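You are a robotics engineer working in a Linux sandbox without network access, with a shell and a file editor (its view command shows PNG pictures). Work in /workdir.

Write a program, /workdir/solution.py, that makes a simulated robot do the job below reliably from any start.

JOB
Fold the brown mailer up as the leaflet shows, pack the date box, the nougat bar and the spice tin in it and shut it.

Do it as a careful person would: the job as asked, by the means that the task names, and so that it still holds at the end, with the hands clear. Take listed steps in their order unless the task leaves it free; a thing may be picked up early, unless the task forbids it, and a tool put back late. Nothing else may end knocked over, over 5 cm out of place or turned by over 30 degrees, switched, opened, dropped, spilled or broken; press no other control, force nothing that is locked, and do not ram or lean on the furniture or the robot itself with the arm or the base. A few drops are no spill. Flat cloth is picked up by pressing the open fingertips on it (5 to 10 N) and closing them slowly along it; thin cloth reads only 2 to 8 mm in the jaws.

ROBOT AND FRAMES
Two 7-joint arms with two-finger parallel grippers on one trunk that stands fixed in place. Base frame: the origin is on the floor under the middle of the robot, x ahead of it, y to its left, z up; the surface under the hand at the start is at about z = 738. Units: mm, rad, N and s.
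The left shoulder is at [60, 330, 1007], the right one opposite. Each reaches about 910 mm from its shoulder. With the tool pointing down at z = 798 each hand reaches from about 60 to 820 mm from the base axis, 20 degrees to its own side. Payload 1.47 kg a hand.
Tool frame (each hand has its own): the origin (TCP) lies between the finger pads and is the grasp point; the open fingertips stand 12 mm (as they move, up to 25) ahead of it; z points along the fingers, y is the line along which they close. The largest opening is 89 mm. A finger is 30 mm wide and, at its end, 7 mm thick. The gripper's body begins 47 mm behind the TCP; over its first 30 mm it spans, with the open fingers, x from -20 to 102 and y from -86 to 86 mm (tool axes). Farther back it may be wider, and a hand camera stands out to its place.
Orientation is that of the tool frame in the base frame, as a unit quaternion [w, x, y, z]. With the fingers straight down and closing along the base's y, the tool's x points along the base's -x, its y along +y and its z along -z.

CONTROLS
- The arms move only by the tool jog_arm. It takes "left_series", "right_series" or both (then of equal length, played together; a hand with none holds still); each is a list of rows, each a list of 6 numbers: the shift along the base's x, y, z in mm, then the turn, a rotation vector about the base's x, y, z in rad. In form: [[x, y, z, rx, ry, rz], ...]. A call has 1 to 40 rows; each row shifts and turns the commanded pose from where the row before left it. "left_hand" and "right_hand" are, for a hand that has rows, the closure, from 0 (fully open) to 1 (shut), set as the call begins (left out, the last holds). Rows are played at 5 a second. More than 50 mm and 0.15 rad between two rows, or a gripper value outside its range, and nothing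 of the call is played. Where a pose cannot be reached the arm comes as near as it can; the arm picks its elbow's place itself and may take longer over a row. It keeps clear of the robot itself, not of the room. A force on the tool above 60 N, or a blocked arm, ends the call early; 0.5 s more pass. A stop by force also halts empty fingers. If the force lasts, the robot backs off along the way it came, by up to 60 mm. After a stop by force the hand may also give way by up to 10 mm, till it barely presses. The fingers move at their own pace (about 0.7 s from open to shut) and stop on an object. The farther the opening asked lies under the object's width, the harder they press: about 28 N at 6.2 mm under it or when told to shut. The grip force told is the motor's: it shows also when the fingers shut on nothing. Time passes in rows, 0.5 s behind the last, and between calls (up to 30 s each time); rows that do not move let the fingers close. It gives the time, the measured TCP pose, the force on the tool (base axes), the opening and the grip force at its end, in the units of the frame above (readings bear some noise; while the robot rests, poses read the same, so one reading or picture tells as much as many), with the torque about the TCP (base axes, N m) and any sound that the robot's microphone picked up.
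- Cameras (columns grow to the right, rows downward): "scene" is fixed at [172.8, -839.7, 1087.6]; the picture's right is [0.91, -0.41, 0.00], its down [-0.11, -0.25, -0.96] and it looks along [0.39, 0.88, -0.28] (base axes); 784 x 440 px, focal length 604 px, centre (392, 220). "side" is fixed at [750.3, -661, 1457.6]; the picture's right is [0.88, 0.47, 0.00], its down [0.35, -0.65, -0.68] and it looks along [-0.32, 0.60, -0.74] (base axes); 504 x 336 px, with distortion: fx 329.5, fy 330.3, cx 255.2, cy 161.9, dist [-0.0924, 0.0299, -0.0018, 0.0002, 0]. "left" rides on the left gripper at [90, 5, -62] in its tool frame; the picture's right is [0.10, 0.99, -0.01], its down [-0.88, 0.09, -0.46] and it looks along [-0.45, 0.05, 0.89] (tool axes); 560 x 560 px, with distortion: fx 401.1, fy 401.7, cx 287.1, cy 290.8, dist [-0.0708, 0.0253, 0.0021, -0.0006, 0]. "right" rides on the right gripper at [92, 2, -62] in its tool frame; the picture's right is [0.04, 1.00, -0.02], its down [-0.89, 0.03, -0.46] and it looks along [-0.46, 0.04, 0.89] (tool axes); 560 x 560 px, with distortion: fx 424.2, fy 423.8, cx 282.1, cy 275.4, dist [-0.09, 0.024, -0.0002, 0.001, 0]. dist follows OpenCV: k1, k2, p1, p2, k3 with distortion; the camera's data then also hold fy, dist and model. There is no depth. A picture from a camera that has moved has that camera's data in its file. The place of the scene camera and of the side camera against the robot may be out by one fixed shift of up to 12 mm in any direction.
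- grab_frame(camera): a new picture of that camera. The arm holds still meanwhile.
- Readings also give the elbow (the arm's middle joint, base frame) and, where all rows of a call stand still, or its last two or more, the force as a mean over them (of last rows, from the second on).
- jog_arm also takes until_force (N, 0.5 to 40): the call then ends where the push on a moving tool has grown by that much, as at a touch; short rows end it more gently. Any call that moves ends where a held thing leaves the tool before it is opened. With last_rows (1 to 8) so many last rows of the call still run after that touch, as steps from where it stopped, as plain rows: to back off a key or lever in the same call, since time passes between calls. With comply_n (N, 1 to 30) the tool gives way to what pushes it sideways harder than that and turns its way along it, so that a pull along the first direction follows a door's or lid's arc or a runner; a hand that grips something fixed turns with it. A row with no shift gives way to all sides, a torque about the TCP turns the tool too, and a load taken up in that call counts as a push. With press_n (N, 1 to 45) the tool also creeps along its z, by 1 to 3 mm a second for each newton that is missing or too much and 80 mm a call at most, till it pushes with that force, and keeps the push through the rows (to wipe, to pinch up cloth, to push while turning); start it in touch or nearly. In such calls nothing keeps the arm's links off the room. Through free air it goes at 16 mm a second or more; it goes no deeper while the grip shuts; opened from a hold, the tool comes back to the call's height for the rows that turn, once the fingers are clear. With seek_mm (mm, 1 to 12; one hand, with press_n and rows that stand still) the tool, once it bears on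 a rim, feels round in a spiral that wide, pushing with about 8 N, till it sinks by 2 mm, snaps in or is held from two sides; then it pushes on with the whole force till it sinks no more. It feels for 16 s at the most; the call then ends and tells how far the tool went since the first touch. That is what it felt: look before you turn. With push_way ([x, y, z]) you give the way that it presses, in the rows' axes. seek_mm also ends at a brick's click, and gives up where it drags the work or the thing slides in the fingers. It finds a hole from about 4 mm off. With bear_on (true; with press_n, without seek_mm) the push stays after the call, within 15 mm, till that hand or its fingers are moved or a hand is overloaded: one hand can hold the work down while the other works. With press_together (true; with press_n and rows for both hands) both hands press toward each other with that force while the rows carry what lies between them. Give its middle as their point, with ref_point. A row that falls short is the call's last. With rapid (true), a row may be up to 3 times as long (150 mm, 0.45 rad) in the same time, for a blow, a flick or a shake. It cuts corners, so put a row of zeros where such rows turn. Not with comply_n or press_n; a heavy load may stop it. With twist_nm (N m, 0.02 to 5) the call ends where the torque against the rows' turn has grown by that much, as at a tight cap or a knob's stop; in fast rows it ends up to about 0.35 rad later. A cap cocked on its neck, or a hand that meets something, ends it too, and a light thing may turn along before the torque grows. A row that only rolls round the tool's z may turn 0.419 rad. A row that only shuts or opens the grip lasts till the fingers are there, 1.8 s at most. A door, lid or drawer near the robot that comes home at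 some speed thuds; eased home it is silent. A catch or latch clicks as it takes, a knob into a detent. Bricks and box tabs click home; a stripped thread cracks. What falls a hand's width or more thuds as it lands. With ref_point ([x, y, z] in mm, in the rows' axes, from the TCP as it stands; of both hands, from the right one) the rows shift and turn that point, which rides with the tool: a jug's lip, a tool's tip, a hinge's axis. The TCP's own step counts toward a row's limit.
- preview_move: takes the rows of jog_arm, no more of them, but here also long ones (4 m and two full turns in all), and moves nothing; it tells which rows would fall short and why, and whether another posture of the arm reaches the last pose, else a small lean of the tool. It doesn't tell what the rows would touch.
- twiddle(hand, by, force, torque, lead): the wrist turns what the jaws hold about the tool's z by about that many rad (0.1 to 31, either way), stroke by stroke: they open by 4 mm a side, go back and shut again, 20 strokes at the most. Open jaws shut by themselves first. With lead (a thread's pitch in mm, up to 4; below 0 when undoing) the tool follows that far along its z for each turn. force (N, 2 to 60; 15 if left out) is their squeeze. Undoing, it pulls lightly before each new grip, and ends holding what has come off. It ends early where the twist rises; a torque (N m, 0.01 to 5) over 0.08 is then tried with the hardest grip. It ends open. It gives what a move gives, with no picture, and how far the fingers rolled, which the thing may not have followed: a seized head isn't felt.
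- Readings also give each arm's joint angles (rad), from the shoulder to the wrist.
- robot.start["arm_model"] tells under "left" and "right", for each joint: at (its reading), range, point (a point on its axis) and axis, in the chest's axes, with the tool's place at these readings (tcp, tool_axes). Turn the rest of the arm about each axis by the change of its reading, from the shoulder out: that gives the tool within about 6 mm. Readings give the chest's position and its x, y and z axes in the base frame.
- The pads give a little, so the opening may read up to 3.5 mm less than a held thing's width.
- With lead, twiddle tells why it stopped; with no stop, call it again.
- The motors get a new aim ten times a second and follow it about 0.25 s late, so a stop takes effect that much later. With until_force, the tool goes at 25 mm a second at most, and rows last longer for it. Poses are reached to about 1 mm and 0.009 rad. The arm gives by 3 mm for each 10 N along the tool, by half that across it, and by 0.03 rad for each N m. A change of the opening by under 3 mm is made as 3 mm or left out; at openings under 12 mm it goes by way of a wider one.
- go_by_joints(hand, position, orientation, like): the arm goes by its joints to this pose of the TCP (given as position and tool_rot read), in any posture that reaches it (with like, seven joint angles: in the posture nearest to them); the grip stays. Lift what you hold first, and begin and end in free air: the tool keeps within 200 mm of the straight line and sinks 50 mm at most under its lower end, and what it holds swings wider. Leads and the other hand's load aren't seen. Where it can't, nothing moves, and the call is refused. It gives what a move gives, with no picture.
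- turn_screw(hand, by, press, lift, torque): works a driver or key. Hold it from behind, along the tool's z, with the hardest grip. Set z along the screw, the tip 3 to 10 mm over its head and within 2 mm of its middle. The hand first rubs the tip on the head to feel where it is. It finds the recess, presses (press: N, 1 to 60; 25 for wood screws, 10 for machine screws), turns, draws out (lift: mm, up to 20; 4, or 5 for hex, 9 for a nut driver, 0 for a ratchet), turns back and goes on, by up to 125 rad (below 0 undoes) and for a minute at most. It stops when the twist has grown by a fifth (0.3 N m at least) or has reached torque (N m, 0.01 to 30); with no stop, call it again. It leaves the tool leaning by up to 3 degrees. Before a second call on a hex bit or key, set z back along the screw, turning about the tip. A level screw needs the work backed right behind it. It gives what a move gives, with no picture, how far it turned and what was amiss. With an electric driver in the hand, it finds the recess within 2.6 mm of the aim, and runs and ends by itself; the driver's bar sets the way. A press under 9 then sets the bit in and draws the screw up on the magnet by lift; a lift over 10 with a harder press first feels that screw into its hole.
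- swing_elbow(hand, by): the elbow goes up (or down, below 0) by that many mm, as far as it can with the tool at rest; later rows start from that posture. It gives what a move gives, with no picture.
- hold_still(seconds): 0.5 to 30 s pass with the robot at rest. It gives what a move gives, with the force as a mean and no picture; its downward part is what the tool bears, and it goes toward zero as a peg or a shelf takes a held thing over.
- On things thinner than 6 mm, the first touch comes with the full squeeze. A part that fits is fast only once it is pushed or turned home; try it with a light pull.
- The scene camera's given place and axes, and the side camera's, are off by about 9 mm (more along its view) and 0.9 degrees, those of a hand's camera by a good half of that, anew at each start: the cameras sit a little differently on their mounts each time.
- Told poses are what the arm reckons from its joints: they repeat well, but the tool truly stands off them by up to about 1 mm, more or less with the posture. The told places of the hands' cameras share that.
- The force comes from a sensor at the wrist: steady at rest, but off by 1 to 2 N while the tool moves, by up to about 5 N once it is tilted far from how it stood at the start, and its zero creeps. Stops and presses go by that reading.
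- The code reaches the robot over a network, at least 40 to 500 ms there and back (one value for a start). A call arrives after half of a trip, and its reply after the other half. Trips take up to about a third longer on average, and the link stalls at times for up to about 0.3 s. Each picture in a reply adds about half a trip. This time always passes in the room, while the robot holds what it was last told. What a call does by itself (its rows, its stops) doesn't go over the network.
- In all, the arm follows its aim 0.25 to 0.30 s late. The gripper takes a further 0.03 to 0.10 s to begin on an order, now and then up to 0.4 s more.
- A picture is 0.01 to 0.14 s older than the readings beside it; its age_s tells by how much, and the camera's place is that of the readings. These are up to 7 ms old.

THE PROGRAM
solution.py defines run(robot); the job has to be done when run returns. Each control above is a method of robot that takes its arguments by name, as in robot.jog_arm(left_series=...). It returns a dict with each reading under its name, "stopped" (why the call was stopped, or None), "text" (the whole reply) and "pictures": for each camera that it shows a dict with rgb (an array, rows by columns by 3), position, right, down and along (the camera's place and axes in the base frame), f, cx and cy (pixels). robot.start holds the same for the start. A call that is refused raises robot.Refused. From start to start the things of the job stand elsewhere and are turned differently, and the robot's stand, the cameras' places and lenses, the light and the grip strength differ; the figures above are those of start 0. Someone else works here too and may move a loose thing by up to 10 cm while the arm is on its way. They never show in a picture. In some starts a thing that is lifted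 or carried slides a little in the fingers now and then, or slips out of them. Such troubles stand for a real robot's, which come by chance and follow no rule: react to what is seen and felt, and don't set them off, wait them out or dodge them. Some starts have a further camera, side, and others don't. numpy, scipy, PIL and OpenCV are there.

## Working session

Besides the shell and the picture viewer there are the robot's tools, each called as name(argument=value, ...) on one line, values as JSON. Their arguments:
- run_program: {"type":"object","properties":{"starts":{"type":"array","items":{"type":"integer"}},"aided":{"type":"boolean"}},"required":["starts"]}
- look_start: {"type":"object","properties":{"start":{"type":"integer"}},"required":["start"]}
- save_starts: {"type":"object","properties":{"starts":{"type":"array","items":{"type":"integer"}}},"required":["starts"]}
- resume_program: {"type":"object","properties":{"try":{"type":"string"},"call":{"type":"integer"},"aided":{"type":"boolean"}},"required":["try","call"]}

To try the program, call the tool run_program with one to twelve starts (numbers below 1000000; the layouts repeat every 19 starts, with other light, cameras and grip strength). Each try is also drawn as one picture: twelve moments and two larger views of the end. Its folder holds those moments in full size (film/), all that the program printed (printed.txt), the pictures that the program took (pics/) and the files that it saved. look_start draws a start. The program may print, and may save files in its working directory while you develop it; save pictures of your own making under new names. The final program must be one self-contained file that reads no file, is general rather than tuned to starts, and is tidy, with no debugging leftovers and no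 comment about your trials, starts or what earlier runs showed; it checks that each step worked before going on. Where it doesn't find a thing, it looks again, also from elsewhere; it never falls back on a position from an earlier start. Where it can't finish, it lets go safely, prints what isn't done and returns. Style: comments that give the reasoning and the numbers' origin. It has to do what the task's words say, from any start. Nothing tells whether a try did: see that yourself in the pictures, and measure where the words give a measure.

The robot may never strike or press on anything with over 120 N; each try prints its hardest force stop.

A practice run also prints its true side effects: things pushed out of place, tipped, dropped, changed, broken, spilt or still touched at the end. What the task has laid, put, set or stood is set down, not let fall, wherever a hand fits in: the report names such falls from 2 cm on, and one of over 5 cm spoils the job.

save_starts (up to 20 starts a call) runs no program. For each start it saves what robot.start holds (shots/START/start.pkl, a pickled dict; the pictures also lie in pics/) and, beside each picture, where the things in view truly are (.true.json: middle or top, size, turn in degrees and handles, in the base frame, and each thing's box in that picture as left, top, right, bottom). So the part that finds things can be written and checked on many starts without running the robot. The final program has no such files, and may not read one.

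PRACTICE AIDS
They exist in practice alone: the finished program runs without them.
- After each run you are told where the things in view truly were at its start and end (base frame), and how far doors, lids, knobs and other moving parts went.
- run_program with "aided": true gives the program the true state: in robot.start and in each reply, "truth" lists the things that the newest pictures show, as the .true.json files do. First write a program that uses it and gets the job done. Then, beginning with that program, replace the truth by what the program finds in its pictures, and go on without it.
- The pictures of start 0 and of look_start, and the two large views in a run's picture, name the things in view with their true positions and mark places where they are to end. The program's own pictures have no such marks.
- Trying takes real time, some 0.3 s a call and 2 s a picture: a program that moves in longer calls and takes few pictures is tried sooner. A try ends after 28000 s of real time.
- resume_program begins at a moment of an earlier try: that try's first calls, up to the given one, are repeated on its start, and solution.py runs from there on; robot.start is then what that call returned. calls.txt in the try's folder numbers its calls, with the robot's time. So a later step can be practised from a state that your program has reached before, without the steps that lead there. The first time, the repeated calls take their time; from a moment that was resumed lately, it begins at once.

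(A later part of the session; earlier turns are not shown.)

```bash
cd /workdir && cat src/f_fold.py
```

```text
# ---------------------------------------------------------------------------------------------
# Front wall, back wall and ears

# A motion that bends a crease, the angle that this leaves, and the least angle that will do.
Bend = namedtuple("Bend", "crease motion usual least")


def fold(bench, hand, hold, *bends):
    """While the other hand holds the mailer, make those of the bends that are still wanting."""
    bench.look(hand, view=AFAR)
    place = bench.mailer.origin.copy()
    hold(bench, OTHER[hand])
    for crease, motion, usual, least in bends:
        # A crease's angle shows best to a camera that looks along it.
        view = BESIDE if PANELS[crease].axis[0] else ABOVE
        angle = bench.look(hand, crease, view)
        if np.linalg.norm(bench.mailer.origin - place) > 15:
            raise Setback("the mailer has moved")
        if angle / least < 1:
            motion(bench, hand)
            bench.mailer.folds[crease] = usual
            bench.rest(hand)
            if bench.look(hand, crease, view) / least < 1:
                raise Setback(f"the {crease} crease isn't bent far enough")
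    bench.let_go()


def hold_down(bench, hand, x=185.0, y=0.0, turn=90.0, lean=22.0):
    """Pin the blank with the open fingertips. The hand leans outward to leave the middle free."""
    bench.go(hand, [bench.at(hand, x, y, z, turn, (lean, 0), FULL, (HALF_FINGER, 0, 0))
                    for z in (100, 30, 18, 7)], FULL)
    bench.hands.bear_down(hand, 33)


def level_beside(bench, hand, down):
    """Lower a hand to the pose down. Gives the height at which its fingertips are sure to meet
    the card's edge: just into the table, or lower where the card overhangs the table."""
    if bench.go(hand, down, speed=15, until_force=3):
        return bench.where(hand)[2] - 0.8
    return -6.0


def pry_front(bench, hand):
    """No finger fits under flat card. But a pad that is pushed hard against the card's edge takes
    the edge up with it by friction, and the crease keeps enough of that bend for a finger."""
    def finger(y, z):
        return bench.at(hand, -18, y, z, 90, point=(0, -PAD, 0))

    bench.go(hand, [finger(-125, z) for z in (120, 30, 8)], 0)
    low = level_beside(bench, hand, finger(-124, -5))
    # Both arms together yield by about 1 mm for each newton, and the edge needs over 10 N.
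    into = 15 + bench.tries
    arc = [finger(into - WALL_Y - WALL * c, low + 52 * s)
           for c, s in map(cos_sin, range(0, 61, 5))]
    bench.go(hand, [finger(-122, low), arc[0]], speed=20)
    bench.go(hand, arc[1:] + [arc[-1], finger(-105, 42), finger(-122, 40), finger(-125, 90)])


def pry_lid(bench, hand):
    """The lid is taken at the tuck flap's side edge, where no crease can buckle under the push."""
    def finger(x, angle, low, radius=186):
        c, s = cos_sin(angle)
        return bench.at(hand, x, WALL_Y + radius * c, low + radius * s, 90,
                        point=(-HALF_FINGER, 0, 0))

    bench.go(hand, [bench.at(hand, 150, 60, 100, 90)] + [finger(84, 0, z, 184) for z in (60, 8)], 0)
    low = level_beside(bench, hand, finger(84, 0, -6, 184))
    # The holding hand yields by twisting, so that 13 mm into the edge are a push of only 7 N.
    into = 75 - 13 - 2 * bench.tries
    bench.go(hand, [finger(82, 0, low, 184), finger(into, 0, low)], speed=15)
    bench.go(hand, [finger(into, angle, low) for angle in (*range(2, 54, 3), 53, 44, 34, 25)]
             + [finger(90, 22, low), finger(130, 30, low)])


def lift_front(bench):
    """The holding hand stands as near to the line of the push as there is room."""
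    bench.rest(*HANDS)
    fold(bench, "right", partial(hold_down, x=64), Bend("front", pry_front, 29, 20))


def lift_lid(bench):
    """The holding hand stands close to the back crease, so that the push twists it least."""
    fold(bench, "right", partial(hold_down, x=-10, y=17, turn=0, lean=0),
         Bend("back", pry_lid, 12, 8))


def sweep_front(bench, hand):
    """The finger's smooth narrow side pushes; the camera is turned away from the leaflet."""
    def finger(y, z):
        return bench.at(hand, -30, y, z, -180, point=(HALF_FINGER, 0, 0))

    def behind(angle):
        c, s = cos_sin(angle)
        return finger(-WALL_Y - (WALL if angle < 90 else 42) * c - 1.5 * s, 1.5 + 42 * s - 1.5 * c)

    bench.go(hand, [finger(-122, 130), finger(-122, 40), finger(-122, 10)], 0)
    bench.go(hand, [behind(angle) for angle in np.linspace(20, 131, 15)])
    bench.hands.wait(15)
    bench.go(hand, [behind(angle) for angle in range(115, 54, -15)] + [finger(-110, 130)])


def sweep_back(bench, hand):
    """The finger goes under the tuck flap's edge, raises the lid and slides down to the wall."""
    def finger(y, z, lean=0.0, depth=0.0):
        return bench.at(hand, -30, y, z, 0, (0, lean), point=(HALF_FINGER, 0, -depth))

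    def behind(angle):
        c, s = cos_sin(angle)
        radius = np.interp(angle, [50, 70, 90, 120], [219, 200, 195, 48])
        return finger(WALL_Y + radius * c + 1.5 * s, 1.5 + radius * s - 1.5 * c,
                      np.interp(angle, [15, 35, 55, 105, 130], [28, 38, 55, 55, 45]),
                      np.interp(angle, [50, 70], [20, 0]))

    bench.go(hand, [bench.at(hand, 200, 60, 200), bench.at(hand, 170, 295, 130),
                    finger(300, 90, 20), finger(295, 36, 20, 20), finger(278, 36, 26, 20)], 0)
    bench.go(hand, [behind(angle) for angle in np.linspace(10, 130, 25)])
    bench.hands.wait(15)
    bench.go(hand, [behind(angle) for angle in range(125, 59, -5)]
             + [bench.at(hand, 190, 160, 170, 0, (0, 20)), bench.at(hand, 220, 0, 200)])


def fold_walls(bench):
    """Bent to 130 degrees and held, a wall stays at about 74. Any farther, and its flat ears
    would strike the side flaps."""
    fold(bench, "right", hold_down,
         Bend("front", sweep_front, 74, 62), Bend("back", sweep_back, 74, 62))


def sweep_ear(bench, hand, end):
    """Swing the front (end -1) or back (1) ear in to 150 degrees, from where it returns to 90.
    Behind the back ear the hand leans outward and then forward, to pass the lid's wing."""
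    def finger(x, inward, z, angle=0):
        lean = np.interp(angle, [25, 80], [47, 0]), np.interp(angle, [40, 120], [0, -10])
        return bench.at(hand, x, end * (WALL_Y - inward), z,
                        end * np.interp(angle, [30, 90, 130, 150], [0, 50, 50, 30]),
                        lean if end > 0 else (0, 0))

    def behind(angle, radius):
        c, s = cos_sin(angle)
        off = HALF_FINGER + CARD / 2
        return finger(EAR_X + radius * c + off * s, radius * s - off * c,
                      np.interp(angle, [120, 150], [21, 13]), angle)

    bench.go(hand, [finger(175, -56, 80), finger(165, -56, 21), finger(129, -56, 21)], 0)
    bench.go(hand, [behind(angle, np.interp(angle, [0, 90, 150], [43, 46, 40]))
                    for angle in range(-5, 156, 10)])
    bench.hands.wait(8)
    bench.go(hand, [behind(angle, 36) for angle in range(135, 59, -15)] + [finger(170, 0, 30)])


def fold_ears(bench, hand):
    fold(bench, hand, hold_down,
         Bend(f"{hand} front ear", partial(sweep_ear, end=-1), 90, 55),
         Bend(f"{hand} back ear", partial(sweep_ear, end=1), 90, 55))


# ---------------------------------------------------------------------------------------------
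# Side walls

def astride(bench, hand, x, z, opening, y=-4.0, lean=(0.0, 0.0)):
    """A pose with one finger inside a side wall and one outside."""
    return bench.at(hand, x, y, z, 0, lean, opening)


def draw_ears(bench, hand):
    """While the walls lean outward, their ears point upward. Two fingertips that run down the
    ears' sloping edges press them onto the bottom, and that draws both walls upright."""
    def fingers(z, opening):
        return bench.at(hand, EAR_X, 0, z, 90, opening=opening)

    bench.go(hand, [bench.at(hand, 170, -20, 130, 90), fingers(100, 56), fingers(80, 56)], 56)
    bench.go(hand, fingers(58, 56), speed=30)
    for opening, z in ((44, 54), (32, 50.5), (22, 47), (12, 44)):
        bench.go(hand, fingers(z, opening), opening)
    bench.mailer.folds.update({name: 90 for name in PANELS
                               if name in ("front", "back") or name.endswith("ear")})


def pinch(bench, hand, what):
    if bench.hands.grip(hand, 0) < CARD / 2:
        raise Setback(f"the fingers missed the {what}")


def pinch_ears(bench, hand):
    """The other hand draws the walls upright. Then the tips of both ears meet in the middle of
    the side, so that one pinch of this hand keeps both walls up."""
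    bench.look(OTHER[hand], "back")
    draw_ears(bench, OTHER[hand])
    fingers = partial(astride, bench, hand, EAR_X, y=0, lean=(0, -4))
    bench.go(hand, [astride(bench, hand, 170, 130, 40, -15), fingers(110, 40, y=-8),
                    fingers(30, 40)], 40)
    bench.go(hand, [fingers(30, 16)] * 2 + [fingers(4.6, 16)], 16, speed=60)
    pinch(bench, hand, "ears")
    bench.hands.lift(OTHER[hand], 80)


def pinch_wall(bench, hand):
    bench.look(hand)
    bench.go(hand, [astride(bench, hand, x, z, 30, y) for x, y, z in
                    ((150, -25, 150), (EAR_X, -8, 90), (EAR_X, -4, 72), (EAR_X, -4, 9))], 30)
    pinch(bench, hand, "side wall")


def flap_finger(bench, hand, x, z, lean, level=0.0):
    """Shut fingers against a side flap: the narrow side of the tips while they lie nearly level
    under it (level 1), the inner finger's back once it stands (level 0)."""
    return bench.at(hand, x, -8, z, -90 * level, (lean, 0),
                    point=(HALF_FINGER * level, PAD * (1 - level), 0))


def under_flap(bench, hand, angle):
    c, s = cos_sin(angle)
    return flap_finger(bench, hand, SIDE_X + 104 * c, 104 * s, np.interp(angle, [50, 90], [55, 30]),
                       np.interp(angle, [50, 90], [1, 0]))


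def raise_outer_wall(bench, hand):
    """The other hand, which holds the far side, tips the mailer by 9 degrees. That lifts the
    flap's end by 45 mm, so that the fingers get under it."""
    holder = OTHER[hand]
    level = bench.hands.aim[holder]
    outward = (bench.at(holder, 1, 0, 0) - bench.at(holder, 0, 0, 0))[:2]
    bench.go(hand, [bench.at(hand, 230, -8, 140, 0, (20, 0)), flap_finger(bench, hand, 232, 60, 55, 1),
                    flap_finger(bench, hand, 228, 29, 55, 1)], 0)
    if bench.mailer.folds[f"{hand} outer"] < 22:
        bench.go(holder, level + np.r_[outward, 1, 0, 9 * outward, 0, 0, 0])
    bench.go(hand, under_flap(bench, hand, 16))
    bench.hands.move({hand: under_flap(bench, hand, 30), holder: level})
    bench.hands.bear_down(holder, 15)
    bench.go(hand, [under_flap(bench, hand, angle) for angle in range(40, 91, 10)])


def roll_inner_wall(bench, hand):
    """Raise the side flap and roll it over the ears, until it lies level between open fingers.
    A flap that is curled from an earlier attempt is gathered from outside instead."""
    def over(angle):
        c, s = cos_sin(angle)
        radius = np.interp(angle, [100, 170], [45, 38])
        return flap_finger(bench, hand, 88 + radius * c, RIM + radius * s,
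                           np.interp(angle, [100, 160], [30, 0]))

    if bench.mailer.folds[f"{hand} inner"]:
        bench.look(hand)
        bench.go(hand, [astride(bench, hand, x, z, FULL, -8, (lean, 0)) for x, z, lean in
                        ((150, 140, 35), (125, 58, 35), (75, 66, 35), (66, 63, 10))], FULL)
    else:
        bench.look(hand, f"{hand} outer")
        raise_outer_wall(bench, hand)
        bench.go(hand, [over(angle) for angle in range(100, 176, 15)])
        bench.go(hand, astride(bench, hand, 84, 63, 60, -8), 60, speed=75)


def lock_inner_wall(bench, hand):
    """Push the inner wall down, pinch it against the ears and press its tabs into their slots."""
    def take_as_folded(angle):
        bench.mailer.folds.update({f"{hand} {part}": angle for part in ("outer", "top", "inner")})

    fingers = partial(astride, bench, hand)
    take_as_folded(90)
    bench.go(hand, fingers(83, 42, 60, -8), 60, speed=25, until_force=15)
    for inner, opening, z in ((50, 44, 36), (58, 36, 20), (61, 33, 8)):
        bench.go(hand, fingers(inner + opening / 2, z, opening), opening, speed=40)
    for _ in range(3):
        bench.go(hand, [fingers(x, 8, 20) for x in (80, 83, 85, 86, EAR_X, EAR_X)], 0)
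        if bench.hands.opening(hand) < 1.5 * CARD:
            take_as_folded(0)
            raise Setback("the side flap didn't come up")
        # Three layers of card are 10 mm thick. While the tabs drag on the bottom the jaws stay
        # wider than that, and rocking the hand frees them.
        for _ in range(3):
            if bench.hands.opening(hand) >= 11:
                bench.go(hand, [fingers(EAR_X, 9, 20, lean=(6, 0))] * 2 + [fingers(EAR_X, 8, 20)])
        bench.hands.grip(hand, 24)
        bench.go(hand, fingers(EAR_X, 72, 20))
        bench.go(hand, [fingers(86, 72, 0), fingers(86, 67, 0)], 0)
        bench.go(hand, fingers(86, 50, 0), speed=10, until_force=18)
        bench.go(hand, fingers(EAR_X, 72, 0))
        if bench.hands.clicks[hand] >= 2:
            return
        bench.go(hand, [fingers(80, z, 36) for z in (72, 72, 8)], 36, speed=60)
    raise Setback("the side wall's tabs didn't click home")


def start_side_wall(bench, hand):
    """The leaflet has both outer walls up before an inner wall is rolled in."""
    pinch_ears(bench, OTHER[hand])
    bench.look(hand, f"{hand} outer")
    raise_outer_wall(bench, hand)
    bench.go(hand, [under_flap(bench, hand, angle) for angle in range(80, 29, -10)]
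             + [flap_finger(bench, hand, 230, 70, 55, 1), bench.resting(hand)])
    bench.free(OTHER[hand])
    bench.mailer.folds.update({f"{hand} outer": 29, "front": 74, "back": 74})
    if bench.look(OTHER[hand], f"{hand} outer") < 15:
        raise Setback("the side flap didn't come up")


def fold_side_wall(bench, hand, hold):
    hold(bench, OTHER[hand])
    roll_inner_wall(bench, hand)
    lock_inner_wall(bench, hand)
    bench.let_go()


# ---------------------------------------------------------------------------------------------
# The lid's flaps

def hold_front(bench, hand):
    """Hold the box down by its front wall, where the hand is clear of the lid's flaps."""
    bench.go(hand, [bench.at(hand, 170, -70, 130, 60)]
             + [bench.at(hand, x, -WALL_Y, z, 90, (28, 0)) for x, z in ((55, 85), (46, 33))], 30)
    pinch(bench, hand, "front wall")
    bench.hands.bear_down(hand, 20)


def on_tuck(bench, hand, lid, tuck, away=0.0):
    """The pose that pinches the tuck flap from the side, with these angles of the two creases."""
    flap = rotation((lid + tuck, 0, 0))
    crease = np.array([0, WALL_Y, HINGE_Z]) + rotation((lid, 0, 0)) @ (0, 0, LID)
    turn, lean = turn_and_lean(flap @ tool_frame(pose(0, 0, 0, 180, (62, 0)))[1], 220)
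    return bench.at(hand, *(crease + flap @ (42 + away, 0, 29 + away / 2)), turn - 270, lean)


def pinch_tuck(bench, hand):
    fingers = partial(on_tuck, bench, hand, bench.mailer.folds["lid"], bench.mailer.folds["tuck"])
    bench.go(hand, [bench.at(hand, 210, 0, 200, -40, (30, 0)), fingers(85), fingers(55), fingers(0)],
             36)
    pinch(bench, hand, "tuck flap")


def bend_tuck(bench, hand):
    """Pinched and turned to 125 degrees, the tuck flap stays at about 73."""
    fingers = partial(on_tuck, bench, hand)
    pinch_tuck(bench, hand)
    bench.go(hand, [fingers(-tuck / 10, tuck)
                    for tuck in np.linspace(bench.mailer.folds["tuck"], 125, 11)])
    bench.hands.wait(8)
    bench.go(hand, [fingers(12 * part - 12, 125 - 50 * part) for part in np.linspace(0.2, 1, 5)])
    bench.hands.grip(hand, 20)
    bench.go(hand, fingers(0, 75, 100))


def bend_wing(bench, hand):
    """A level hand sweeps the wing forward and in. Then one finger reaches behind the lid and the
    jaws squeeze the wing against it to 150 degrees, from where it returns to 90."""
    def finger(out, forward, opening=0.0):
        return bench.at(hand, WING_X + out, WALL_Y - forward, 135, -90, (80, 0), opening,
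                        (HALF_FINGER, -opening / 2, 0))

    def behind(angle, radius):
        # At first the wing's edge bears on the thick part of the finger, later on its tip.
        c, s = cos_sin(angle)
        thick = np.interp(angle, [30, 50], [1, 0])
        return finger(radius * c + 1.5 * s - 8.5 * thick,
                      radius * s - 1.5 * c - np.interp(angle, [80, 100], [PAD, -PAD]) - PAD * thick
                      + np.interp(angle, [0, 20, 90], [0, 7, 0]))

    bench.go(hand, [bench.at(hand, 230, -50, 140, 0, (20, 0)), finger(110, 0), finger(70, -28),
                    finger(30, -28)], 0)
    bench.go(hand, [behind(angle, np.interp(angle, [30, 50, 80, 100], [40, 36, 40, 30]))
                    for angle in range(0, 136, 15)], speed=40)
    bench.go(hand, [behind(110, 32), finger(30, 36)], speed=60)
    bench.go(hand, [finger(30, 36, 56)] * 2, 56)
    bench.go(hand, [finger(10, 36, 56), finger(-12, 35, 56), finger(-30, 27, 56)], speed=40)
    gap = CARD + 30 * np.tan(np.radians(180 - 156))
    bench.go(hand, [finger(-30, 27, 36)] * 2, 36)
    bench.go(hand, [finger(-30, gap - CARD / 2, gap)] * 2, gap)
    bench.hands.wait(8)
    bench.go(hand, [finger(-30, 26, 36)] * 2, 36)
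    bench.go(hand, [finger(-15, 30, 36), finger(10, 30, 36)], speed=50)
    bench.go(hand, finger(80, 30, 36))


def lean_lid(bench, hand):
    """The lid has to lean back by some 35 degrees for a hand with the date box to get past it."""
    fingers = partial(on_tuck, bench, hand)
    pinch_tuck(bench, hand)
    bench.go(hand, [fingers(lid, 75) for lid in np.linspace(bench.mailer.folds["lid"], -70, 8)])
    bench.hands.wait(5)
    bench.go(hand, [fingers(-55, 75), fingers(-40, 75)])
    bench.hands.grip(hand, 20)
    bench.go(hand, fingers(-40, 75, 100))


def fold_left_flaps(bench):
    fold(bench, "left", hold_front,
         Bend("tuck", bend_tuck, 73, 58), Bend("left wing", bend_wing, 90, 65))


def fold_right_flaps(bench):
    fold(bench, "right", hold_front,
         Bend("right wing", bend_wing, 90, 65), Bend("lid", lean_lid, -39, -30))
```

```bash
cd /workdir && cat src/d_bench.py src/g_run.py
```

```text
# ---------------------------------------------------------------------------------------------
# The work place

# Both hands reach all round the mailer when its bottom lies here with the lid toward the robot.
SPOT = np.array([510.0, 0.0, 0.0])
SPOT_YAW = 90.0

# Places and turns, in the mailer's frame, from which a hand looks at it.
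ABOVE = (40, 0, 245, 0)
BESIDE = (150, 0, 245, 90)
AFAR = (210, 0, 245, 90)


class Bench:
    """What is known of the mailer and the goods, and moves in the mailer's frame."""

    def __init__(self, robot):
        self.robot = robot
        self.hands = Hands(robot)
        self.mailer = Mailer(SPOT + (0, 0, 738), SPOT_YAW)   # only the middle of the first search
        self.mounts = {hand: np.zeros(6) for hand in HANDS}
        self.goods = dict.fromkeys(GOODS)   # those still to be packed, and where they were seen
        self.packed = {}                    # y in the mailer's frame of those that are in it
        self.overview = []
        self.tries = 0                      # how often the present step has failed

    @property
    def table(self):
        return self.mailer.origin[2]

    def at(self, hand, x, y, z, turn=0.0, lean=(0.0, 0.0), opening=0.0, point=(0.0, 0.0, 0.0)):
        """A pose in the mailer's frame, mirrored for the right hand, so that +x is always that
        hand's own side. At turn 0 its camera is toward the front, at 90 outward."""
        side, yaw = SIDE[hand], self.mailer.yaw
        return pose(*self.mailer.to_base((side * x, y, z)), yaw - 90 + side * turn,
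                    (rotation((0, 0, yaw)) @ (side * lean[0], lean[1], 0))[:2], opening,
                    (point[0], side * point[1], point[2]))

    def where(self, hand):
        """The measured place of the fingers, mirrored like the poses of at."""
        return self.mailer.from_base(self.hands.measured(hand)[:3]) * (SIDE[hand], 1, 1)

    def go(self, hand, path, opening=None, **options):
        openings = None if opening is None else {hand: opening}
        return self.hands.move({hand: path}, openings, **options)

    def resting(self, hand):
        middle = np.clip(self.mailer.origin[1], -100, 100)
        return pose(SPOT[0] + 30, middle + SIDE[hand] * 230, self.table + 150)

    def rest(self, *hands):
        self.hands.move({hand: self.resting(hand) for hand in hands}, speed=200)

    def picture(self, hand):
        return Picture(self.robot.grab_frame(camera=hand)["pictures"][hand], self.mounts[hand])

    def view(self, poses):
        """Pictures from these poses. Two still rows let the lagging arms come to rest."""
        self.hands.move({hand: [p] * 3 for hand, p in poses.items()}, dict.fromkeys(poses, FULL),
                        speed=220)
        return [self.picture(hand) for hand in poses]

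    def look(self, hand, crease=None, view=BESIDE):
        """Find the mailer anew, if need be from further places. Gives that crease's angle."""
        for shift in ((0, 0, 0, 0), (10, -40, 40, 0), (40, 30, 70, 0)):
            pictures = self.view({hand: self.at(hand, *np.add(view, shift))})
            guesses = [deepcopy(self.mailer) for _ in range(2)]
            search_mailer(guesses[1], pictures, (120, 120), 40)   # in case it was moved
            shares = []
            for guess in guesses:
                if crease:
                    fit_mailer(guess, pictures)
                    scan_crease(guess, *pictures, crease)
                loose = [wall for wall in ("front", "back") if 5 < guess.folds[wall] < 85]
                shares.append(fit_mailer(guess, pictures, loose))
            best = int(shares[1] > shares[0] + 0.1)
            if shares[best] > 0.3:
                self.mailer = guesses[best]
                return self.mailer.folds.get(crease)
        raise Setback("the mailer doesn't show as it should")

    def survey(self, blank=False):
        """Find the goods, and if asked the flat blank, from high above. Whatever doesn't show
        from the first places is looked for from further ones."""
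        self.overview = []
        for places in (((520, 450), (520, 170)), ((350, 380), (640, 330))):
            for x, y in places:
                self.overview += self.view({hand: pose(x, side * y, self.table + 390, side * 90)
                                            for hand, side in SIDE.items()})
            missing = []
            if blank:
                self.mailer = Mailer(SPOT + (0, 0, self.table), SPOT_YAW)
                search_mailer(self.mailer, self.overview, (200, 340), 180)
                if fit_mailer(self.mailer, self.overview, tolerance=8) < 0.3:
                    missing.append("mailer")
            self.goods = {name: find_good(name, self.overview, self.table) for name in self.goods}
            missing += [name for name, good in self.goods.items() if good is None]
            if not missing:
                return
        raise Setback(f"not found: {', '.join(missing)}")

    def bare(self, places):
        """Whether the bare table showed at these places in the last survey."""
        points = np.insert(places, 2, self.table, axis=-1)
        return np.any([picture.sample(picture.blue, points) > 0.5 for picture in self.overview], 0)

    def free(self, hand):
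        """Open a hand and draw it off: upward, or backward if it lies nearly level."""
        self.hands.ease_off(hand, self.hands.opening(hand) + 18)
        back = -tool_frame(self.hands.aim[hand])[1][:, 2]
        self.hands.lift(hand, 90, back if back[2] < 0.75 else (0, 0, 1))

    def let_go(self):
        """Free the hands that are down at the work, and take both aside."""
        paths = {}
        for hand, side in SIDE.items():
            rest = self.resting(hand)
            _, y, z = self.hands.measured(hand)[:3] - rest[:3]
            if z < (80 if side * y < -30 else -10):
                with suppress(Setback):
                    self.free(hand)
            p = self.hands.aim[hand]
            paths[hand] = [np.r_[p[0], rest[1], max(p[2], rest[2]), p[3:]], rest]
        with suppress(Setback):
            self.hands.move(paths, speed=200)


# ---------------------------------------------------------------------------------------------
# Packing and shutting

AT_THE_BACK = 22.0   # with the date box's middle behind this y, the nougat bar fits before it


def seen_in_box(bench, hand, name):
    """Where a good lies in the box, as its y; told by its colour from above. Card in the box's
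    shade can pass for orange, so of the tin only what is far warmer than card counts."""
    bench.look(hand, view=np.add(ABOVE, (20 * bench.tries, 0, 0, 20 * bench.tries)))
    picture = bench.picture(hand)
    grid = np.array(list(product(range(-80, 81), range(-54, 55), [CARD + GOODS_HEIGHT])))
    points = bench.mailer.to_base(grid)
    coloured = picture.sample(picture.coloured[name], points) > 0.5
    if name == "spice tin":
        warmth = picture.sample(picture.warmth, points)
        coloured &= warmth > np.median(warmth) + 0.55
    if coloured.sum() < COLOUR_SHARE[name] * np.prod(GOODS[name]):
        raise Setback(f"the {name} doesn't show in the box")
    return np.percentile(grid[coloured, 1], [3, 97]).mean()


def push_back(bench, hand):
    """The wide knuckles let the date box down only in the middle of the box. Fingers that open
    between it and the front wall then push it to the back, without pushing the box about."""
    def fingers(y, z, lean, opening):
        return bench.at(hand, 0, y, z, 90, (0, lean), opening)

    bench.go(hand, [fingers(-30, z, 8, 0) for z in (190, 75, 75)] + [fingers(-37, 30, 8, 0)], 0)
    if bench.go(hand, fingers(-37, 15, 8, 0), until_force=5) and bench.where(hand)[2] > 19:
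        bench.hands.lift(hand, 160)   # the fingers came down on it
        return
    for opening, lean in ((14, 4), (35, 0)):
        bench.go(hand, [fingers(opening / 2 - 34 - lean / 2, 15, lean, opening)] * 2, opening)
    bench.go(hand, [fingers(-16, z, 0, 26) for z in (15, 190)], 26)


def slid(bench, hand, name):
    """How far a long good has slid toward the hand's camera, which sees that end's lower edge."""
    if name == "spice tin":
        return 0.0
    good, picture = bench.goods[name], bench.picture(hand)
    tcp, axes = tool_frame(bench.hands.measured(hand))
    foot = np.array(list(product(range(20, 90), (-8, 0, 8), [tip_reach(good.width) + GRIP_Z])))
    coloured = picture.sample(picture.coloured[name], tcp + foot @ axes.T) > 0.5
    return np.clip(foot[coloured, 0].max() - good.length / 2, -20, 20) if coloured.any() else 0.0


def seat(bench, name):
    """The y and the height for a good. The date box lies at the back, the nougat bar before it
    and the tin on top of the two, all clear of the flaps that come down inside the walls. If the
    date box has stayed in front, the nougat bar goes on it and the tin behind it."""
    if name == "date box":
        return -3, CARD
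    dates = bench.packed["date box"]
    if name == "nougat bar":
        return (-19, CARD) if dates > AT_THE_BACK else (np.clip(dates, -25, 12), CARD + GOODS_HEIGHT)
    return (12, CARD + GOODS_HEIGHT) if dates > AT_THE_BACK else (26, CARD)


def put_in(bench, name):
    y, floor = seat(bench, name)
    with picked_up(bench, name) as hand:
        lifted = bench.hands.aim[hand]
        turn = 0 if name == "spice tin" else np.copysign(90, SIDE[hand] * lifted[3])
        fingers = partial(bench.at, hand, turn=turn, opening=bench.goods[name].width)
        bench.look(OTHER[hand], view=AFAR)
        carry(bench, hand, [raised(lifted, bench.table + CARRY_Z - lifted[2]),
                            fingers(220, -15, CARRY_Z), fingers(0, -15, CARRY_Z)], 120)
        bench.look(OTHER[hand], view=AFAR)
        place = fingers(0, y, floor + GRIP_Z, point=(slid(bench, hand, name), 0, 0))
        bench.go(hand, raised(place, 30), speed=60)
        put_down(bench, hand, place, GOODS_HEIGHT + 2)
    bench.go(hand, [raised(place, 75), fingers(20, -30, 200)], speed=100)
    bench.rest(OTHER[hand])
    return hand


def pack(bench, name):
    hand = "left"
    if bench.tries or bench.goods[name] is None:
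        with suppress(Setback):   # a good that has fallen into the box doesn't show on the table
            bench.survey()
        bench.let_go()
    if bench.goods[name] is not None:
        hand = put_in(bench, name)
    y = seen_in_box(bench, hand, name)
    for _ in range(2):
        if name == "date box" and y <= AT_THE_BACK:
            push_back(bench, hand)
            y = seen_in_box(bench, hand, name)
    bench.rest(hand)
    bench.packed[name] = y
    del bench.goods[name]


def on_lid(bench, angle, along, opening, lean=0.0, off=0.0):
    """The right hand's rear fingertip on the lid, which is open by angle, this far along from
    its crease."""
    c, s = cos_sin(angle)
    off += CARD / 2
    return bench.at("right", 0, WALL_Y - along * c + off * s, HINGE_Z + along * s + off * c,
                    90, (0, lean), opening, (0, -opening / 2, 0))


def tuck_in(bench, wide):
    """The right hand goes astride the ridge of the lid, which is open by the angle wide. Its rear
    finger brings the lid down, and its front finger bends the tuck flap in past the front wall."""
    rear = partial(on_lid, bench)

    def behind(angle, off=0.0):
        return rear(angle, np.interp(angle, [38, 70], [93, 85]), FULL,
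                    np.interp(angle, [70, 120], [0, 25]), off)

    def straddle(angle, tuck):
        """So deep over the ridge that the front fingertip bends the tuck flap to this angle."""
        (c, s), (flap_c, flap_s) = cos_sin(angle), cos_sin(tuck - angle)
        depth = (56 - 1.5 / s - 1.5 / flap_s) / (c / s + flap_c / flap_s)
        return rear(angle, LID - (depth + 1.5 * c) / s, 56)

    clear = rear(max(wide, 90), 105, FULL) - rear(max(wide, 90), 0, FULL)
    bench.go("right", [bench.at("right", 150, 60, 260, 90), behind(wide, 15) + clear,
                       behind(wide, 15)], FULL)
    bench.go("right", [behind(angle) for angle in np.linspace(wide, 38, 10)], speed=60)
    bench.go("right", [rear(38, 93, 56)] * 2, 56)
    bench.go("right", [straddle(38, tuck) for tuck in range(60, 121, 10)])
    bench.go("right", [straddle(angle, min(120, angle + 90)) for angle in (34, 30, 26, 22, 19)])
    bench.go("right", [rear(15, 65, 56), rear(10, 78, 56), rear(5, 92, 56)])
    for opening in (38, 20, 0):
        bench.go("right", rear(4, 92, opening), opening, speed=20)


def shut_lid(bench):
    """The left hand lies on a side wall and holds the box, and the right one shuts the lid."""
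    bench.look("right", "lid")
    bench.go("left", [bench.at("left", 220, -30, 130, 0, (20, 0))]
             + [bench.at("left", x, -2, z, -90, (82, 0), 50, (-HALF_FINGER, 0, 0))
                for x, z in ((130, 80), (86, 66))], 50)
    bench.hands.bear_down("left", 30)
    wide = 90 - bench.look("right", "lid")
    if wide > 20:
        tuck_in(bench, wide)
    else:
        bench.go("right", [raised(on_lid(bench, wide, 92, 0), by) for by in (90, 10)], 0)
    bench.go("right", on_lid(bench, -6, 92, 0), speed=10, until_force=20)
    down = bench.where("right")[2] < RIM + 4
    bench.hands.lift("left", 30)
    bench.let_go()
    bench.mailer.folds.update({"lid": 90, "tuck": 90})
    if bench.look("right", "lid") < 83 or not down:
        raise Setback("the lid doesn't stay down")
    bench.let_go()


# ---------------------------------------------------------------------------------------------
# The job

STEPS = [("find the things", find_things),
         ("lay the blank out", lay_out),
         ("measure the blank", calibrate),
         ("lift the front wall's edge", lift_front),
         ("lift the lid's edge", lift_lid),
         ("fold up the front and the back wall", fold_walls),
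         ("fold in the right ears", partial(fold_ears, hand="right")),
         ("fold in the left ears", partial(fold_ears, hand="left")),
         ("raise the left outer wall", partial(start_side_wall, hand="left")),
         ("fold the right side wall", partial(fold_side_wall, hand="right", hold=pinch_ears)),
         ("fold the left side wall", partial(fold_side_wall, hand="left", hold=pinch_wall)),
         ("fold the tuck flap and the left wing", fold_left_flaps),
         ("fold the right wing and lean the lid back", fold_right_flaps),
         *((f"pack the {name}", partial(pack, name=name)) for name in GOODS),
         ("shut the lid", shut_lid)]


def run(robot):
    bench = Bench(robot)
    for number, (task, step) in enumerate(STEPS):
        for bench.tries in range(4):
            try:
                step(bench)
                break
            except (Setback, robot.Refused) as setback:
                print(f"Setback while trying to {task}: {setback}")
                bench.let_go()
        else:
            print("Not done:", "; ".join(task for task, _ in STEPS[number:]))
            return
    print("The mailer is folded, packed and shut.")
```

```bash
cd /workdir && cat dev/hook.py dev/xp.py dev/mk dev/sm dev/st; ls; ls runs 2>/dev/null | tail -20
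```

```text
# ======================= development hook (not part of the final program) =======================
import pickle as _pk, sys as _sys, json as _js, time as _tm
_LOG=open('log.txt','w',buffering=1); _print=print
def _log(*a): _print(*a,file=_LOG)
def print(*a): _print(*a); _log('##',*a)
_f=lambda v,d=0:'['+' '.join('%.*f'%(d,a) for a in v)+']'
_AB=lambda n:''.join(w[0] for w in n.split()).upper()
_TN={'front':'front wall','back':'back wall','lid':'lid','tuck':'tuck flap'}
for _h in HANDS:
    for _a,_b in (('front ear',)*2,('back ear',)*2,('wing','lid wing'),('outer','outer wall'),('top','wall top'),('inner','inner wall')): _TN[f'{_h} {_a}']=f'{OTHER[_h]} {_b}'
class _Stop(BaseException): pass
class _Proxy:
    def __init__(s,r): s.r=r; s.start=r.start; s.Refused=r.Refused; s.n=_DEV.get('call',0); s.b=None; s.T={}; s.pics=[]
    def __getattr__(s,name):
        def call(**kw):
            s.n+=1; r=getattr(s.r,name)(**kw)
            fr=_sys._getframe(1); who=[]
            while fr:
                if fr.f_code.co_name not in('play','move','go','call','run','_run','<listcomp>','_step','_go','_look2','_look','_survey','view','picture'): who.append('%s:%d'%(fr.f_code.co_name,fr.f_lineno))
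                fr=fr.f_back
            who=who[0] if who[0].split(':')[0] not in ('grip','lift','bear_down','wait','rest','look') else who[1]+'/'+who[0].split(':')[0]
            if name=='grab_frame':
                for t in r.get('truth') or []: s.T[t['name']]=t
                d=r['pictures'][kw['camera']]
                if d is not None:
                    s.pics.append(dict(n=s.n,who=who,cam=kw['camera'],data={k:v for k,v in d.items() if k!='rgb'},truth=r.get('truth'),state=_state(s.b),reading={k:v for k,v in s.b.hands.reading.items() if k not in('pictures','arm_model','truth')}))
                    _pk.dump(s.pics,open('pics.pkl','wb'))
                return r
            H=s.b.hands; old=H.reading; H.reading=r
            hs=[h for h in HANDS if h+'_series' in kw or kw.get('hand')==h or np.linalg.norm(r[h+'_wrist_force'])>6] or HANDS
            ex=[l for l in r['text'].split('\n') if not l.startswith(('left_','right_','chest','time_s')) and 'joints allow' not in l]
            ex=' | '.join(ex).replace("the force on the tool changed by as much as was asked; the commanded pose now lies on the row's line, as far along as the tool got",'touch').replace('out of reach, approached as far as the arm can','OOR').replace('; the commanded pose is now the measured one','')
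            def tip(h):
                p=H.measured(h); t,R=tool_frame(p); return s.b.mailer.from_base(t+R[:,2]*tip_reach(np.clip(H.opening(h),0,FULL)))
            _log(' %d %s t%.0f'%(s.n,who,r['time_s']),*[h[0].upper()+_f(tip(h),1)+'F'+_f(H.force(h)@rotation((0,0,s.b.mailer.yaw)))+'w%.1f/%.2g'%(H.opening(h),r[h+'_finger_force']) for h in hs],ex[:260]); H.reading=old
            if who.split(':')[0] in _DEV.get('spy',()):
                T={}
                for c in ('scene',*hs[-1:]): s.n+=1; T.update({t['name']:t for t in s.r.grab_frame(camera=c).get('truth') or []}); s.pics.append(dict(n=s.n,who='spy',cam=c,truth=None))
                _pk.dump(s.pics,open('pics.pkl','wb'))
                _log('      ~',' '.join('%s=%.1f'%(_AB(n),T['brown mailer '+t]['now']) for n,t in _TN.items() if abs(T.get('brown mailer '+t,{}).get('now',0))>2 and not('ear' in n and abs(T['brown mailer '+t]['now']-90)<2)))
            return r
        return call
def _state(b): return dict(origin=b.mailer.origin.tolist(),yaw=float(b.mailer.yaw),folds={k:float(v) for k,v in b.mailer.folds.items()},mounts={h:b.mounts[h].tolist() for h in HANDS},goods={k:g and [np.asarray(g.centre).tolist(),*map(float,g[1:])] for k,g in b.goods.items()},packed={k:float(v) for k,v in b.packed.items()})
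def _truepose(T):
    A=[];B=[]
    for n,p in (('front wall',(0,-56.5)),('back wall',(0,56.5)),('left outer wall',(-90.7,0)),('right outer wall',(90.7,0))):
        if 'brown mailer '+n in T: A.append(p); B.append(T['brown mailer '+n]['pivot'][:2])
    if 'brown mailer' in T: A.append((0,0)); B.append(T['brown mailer']['centre'][:2])
    if len(A)<2: return None
    a=np.array(A)@[1,1j]; b=np.array(B)@[1,1j]; r=np.vdot(a-a.mean(),b-b.mean()); r/=abs(r); o=b.mean()-r*a.mean()
    return o.real,o.imag,nearest(np.degrees(np.angle(r)),90)
def _report(b,tag):
    T=b.robot.T; m=b.mailer; tp=_truepose(T)
    fo=[(n,v,T.get('brown mailer '+_TN.get(n,'-'),{}).get('now')) for n,v in m.folds.items()]
    _log('@%d'%b.robot.n,tag,_f([*m.origin,m.yaw],1),'err'+_f(np.r_[m.origin[:2],m.yaw]-tp,1) if tp else '','sh'+_f(_SH,2),' '.join('%s=%.0f%s'%(_AB(n),v,'' if t is None else '(%.0f)'%t) for n,v,t in fo if (abs(v)>2 or abs(t or 0)>2) and not(v==90 and abs((t or 90)-90)<4))); _SH.clear()
_SH=[]; _fit=fit_mailer
def fit_mailer(*a,**k): r=_fit(*a,**k); _SH.append(r); return r
_fg=find_good
def find_good(name,*a,**k):
    g=_fg(name,*a,**k); t=_P.T.get(name)
    _log('@%d'%_P.n,name,g and _f([*g.centre,*g[1:]]),'err'+_f([*(g.centre-t['centre'][:2]),nearest(g.yaw-t['yaw'],0,180)*(name!='spice tin'),g.length-t['size'][0],g.width-t['size'][1]],1) if g and t else ''); return g
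_l=Bench.look
def _look(s,*a,**k):
    s.robot.T={}
    try: return _l(s,*a,**k)
    finally: _report(s,'look')
Bench.look=_look; _s=Bench.survey
def _survey(s,*a,**k):
    s.robot.T={}
    try: return _s(s,*a,**k)
    finally: _report(s,'survey')
Bench.survey=_survey; _i=Bench.__init__
def _init(s,robot):
    _i(s,robot); robot.b=s; S=_DEV.get('state')
    if S:
        s.mailer=Mailer(S['origin'],S['yaw']); s.mailer.folds.update(S['folds'])
        for h in HANDS: s.mounts[h][:]=S['mounts'][h]
        s.goods={k:g and Good(np.array(g[0]),*g[1:]) for k,g in S['goods'].items()}; s.packed=S.get('packed',{})
Bench.__init__=_init; _run=run; _STATES={}
def _step(i,task,f,b):
    if b.tries>=_DEV.get('tries',9): raise _Stop
    if not b.tries: _STATES[i]=dict(call=b.robot.n,state=_state(b)); _js.dump(_STATES,open('states.json','w'))
    _log('== %d %s (try %d) call %d t%.0f'%(i,task,b.tries,b.robot.n,b.hands.reading['time_s'])); f(b)
    if f in(calibrate,find_things): _report(b,'calib '+' '.join(_f(m,1) for m in b.mounts.values()))
def run(robot):
    global _P; _P=_Proxy(robot); t0=_tm.time()
    STEPS[:]=[(t,partial(_step,i,t,f)) for i,(t,f) in enumerate(STEPS)][_DEV.get('first',0):_DEV.get('last',99)+1]
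    try: _run(_P)
    except _Stop: _log('## dev stop')
    _log('## end t%.0f real %.0f cpu %.0f'%(_P.b.hands.reading['time_s'],_tm.time()-t0,_tm.process_time()))

# ---- experiment helpers
def tr(b,tag='',cams=('scene',),keys=('outer','top','inner','ear','front wall','back wall')):
    b.robot.T={}
    for c in cams:
        try: b.robot.grab_frame(camera=c)
        except Exception as e: _log('no',c)
    T=b.robot.T; _log('@%d'%b.robot.n,tag,_f(_truepose(T) or [],1),' '.join('%s=%.1f'%(_AB(n),T['brown mailer '+t]['now']) for n,t in _TN.items() if 'brown mailer '+t in T and any(k in t for k in keys)))
def place(b,x,y,z,yaw): b.mailer.origin[:]=x,y,z; b.mailer.yaw=yaw
def only(f): STEPS[:]=[('x',f)]*(_DEV.get('first',0)+1); _DEV['tries']=1
#!/usr/bin/env python3
"""mk [final] | mk [first=N] [last=N] [tries=N] [run=026_start3] [extra=file]"""
import sys,glob,json,os
os.chdir('/workdir'); s=''.join(open(f).read() for f in sorted(glob.glob('src/*.py')))
if sys.argv[1:]!=['final']:
    o=dict(a.split('=') for a in sys.argv[1:]); d={k:int(v) for k,v in o.items() if k in('first','last','tries')}
    if 'spy' in o: d['spy']=o['spy'].split(',')
    if 'run' in o: d.update(json.load(open(glob.glob('runs/'+o['run']+'*')[0]+'/states.json'))[o['first']]); print('resume at call',d['call'])
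    s+='\n_DEV=%r\n'%d+open('dev/hook.py').read()
    if 'extra' in o: s+=open(o['extra']).read()
open('solution.py','w').write(s); compile(s,'solution.py','exec')
#!/bin/bash
# short summary of a run's logs: sm 036 [width]
for f in /workdir/runs/$1*/log.txt; do echo "--- $f"; grep "^==\|^##\|^@[0-9]* look\|^@[0-9]* calib\|heard\|OOR\|over 60\|blocked" $f | cut -c1-${2:-190}; done
#!/bin/bash
# st RUNDIR STEP [TRY] [width]: the log lines of one step
awk -v s="$2" -v t="(try ${3:-0})" '/^== /{on=($2==s && index($0,t))} on' /workdir/runs/$1*/log.txt | cut -c1-${4:-165}
dev
pics
runs
shots
solution.py
src
start0
tmp
033_start2
034_start0
034_start2
035_start0
036_start0
036_start18
037_start18
038_start18
039_start17
039_start3
040_start0
040_start1
040_start10
040_start5
041_start10
042_start10
043_start10
044_start10
045_start10
046_start5
```

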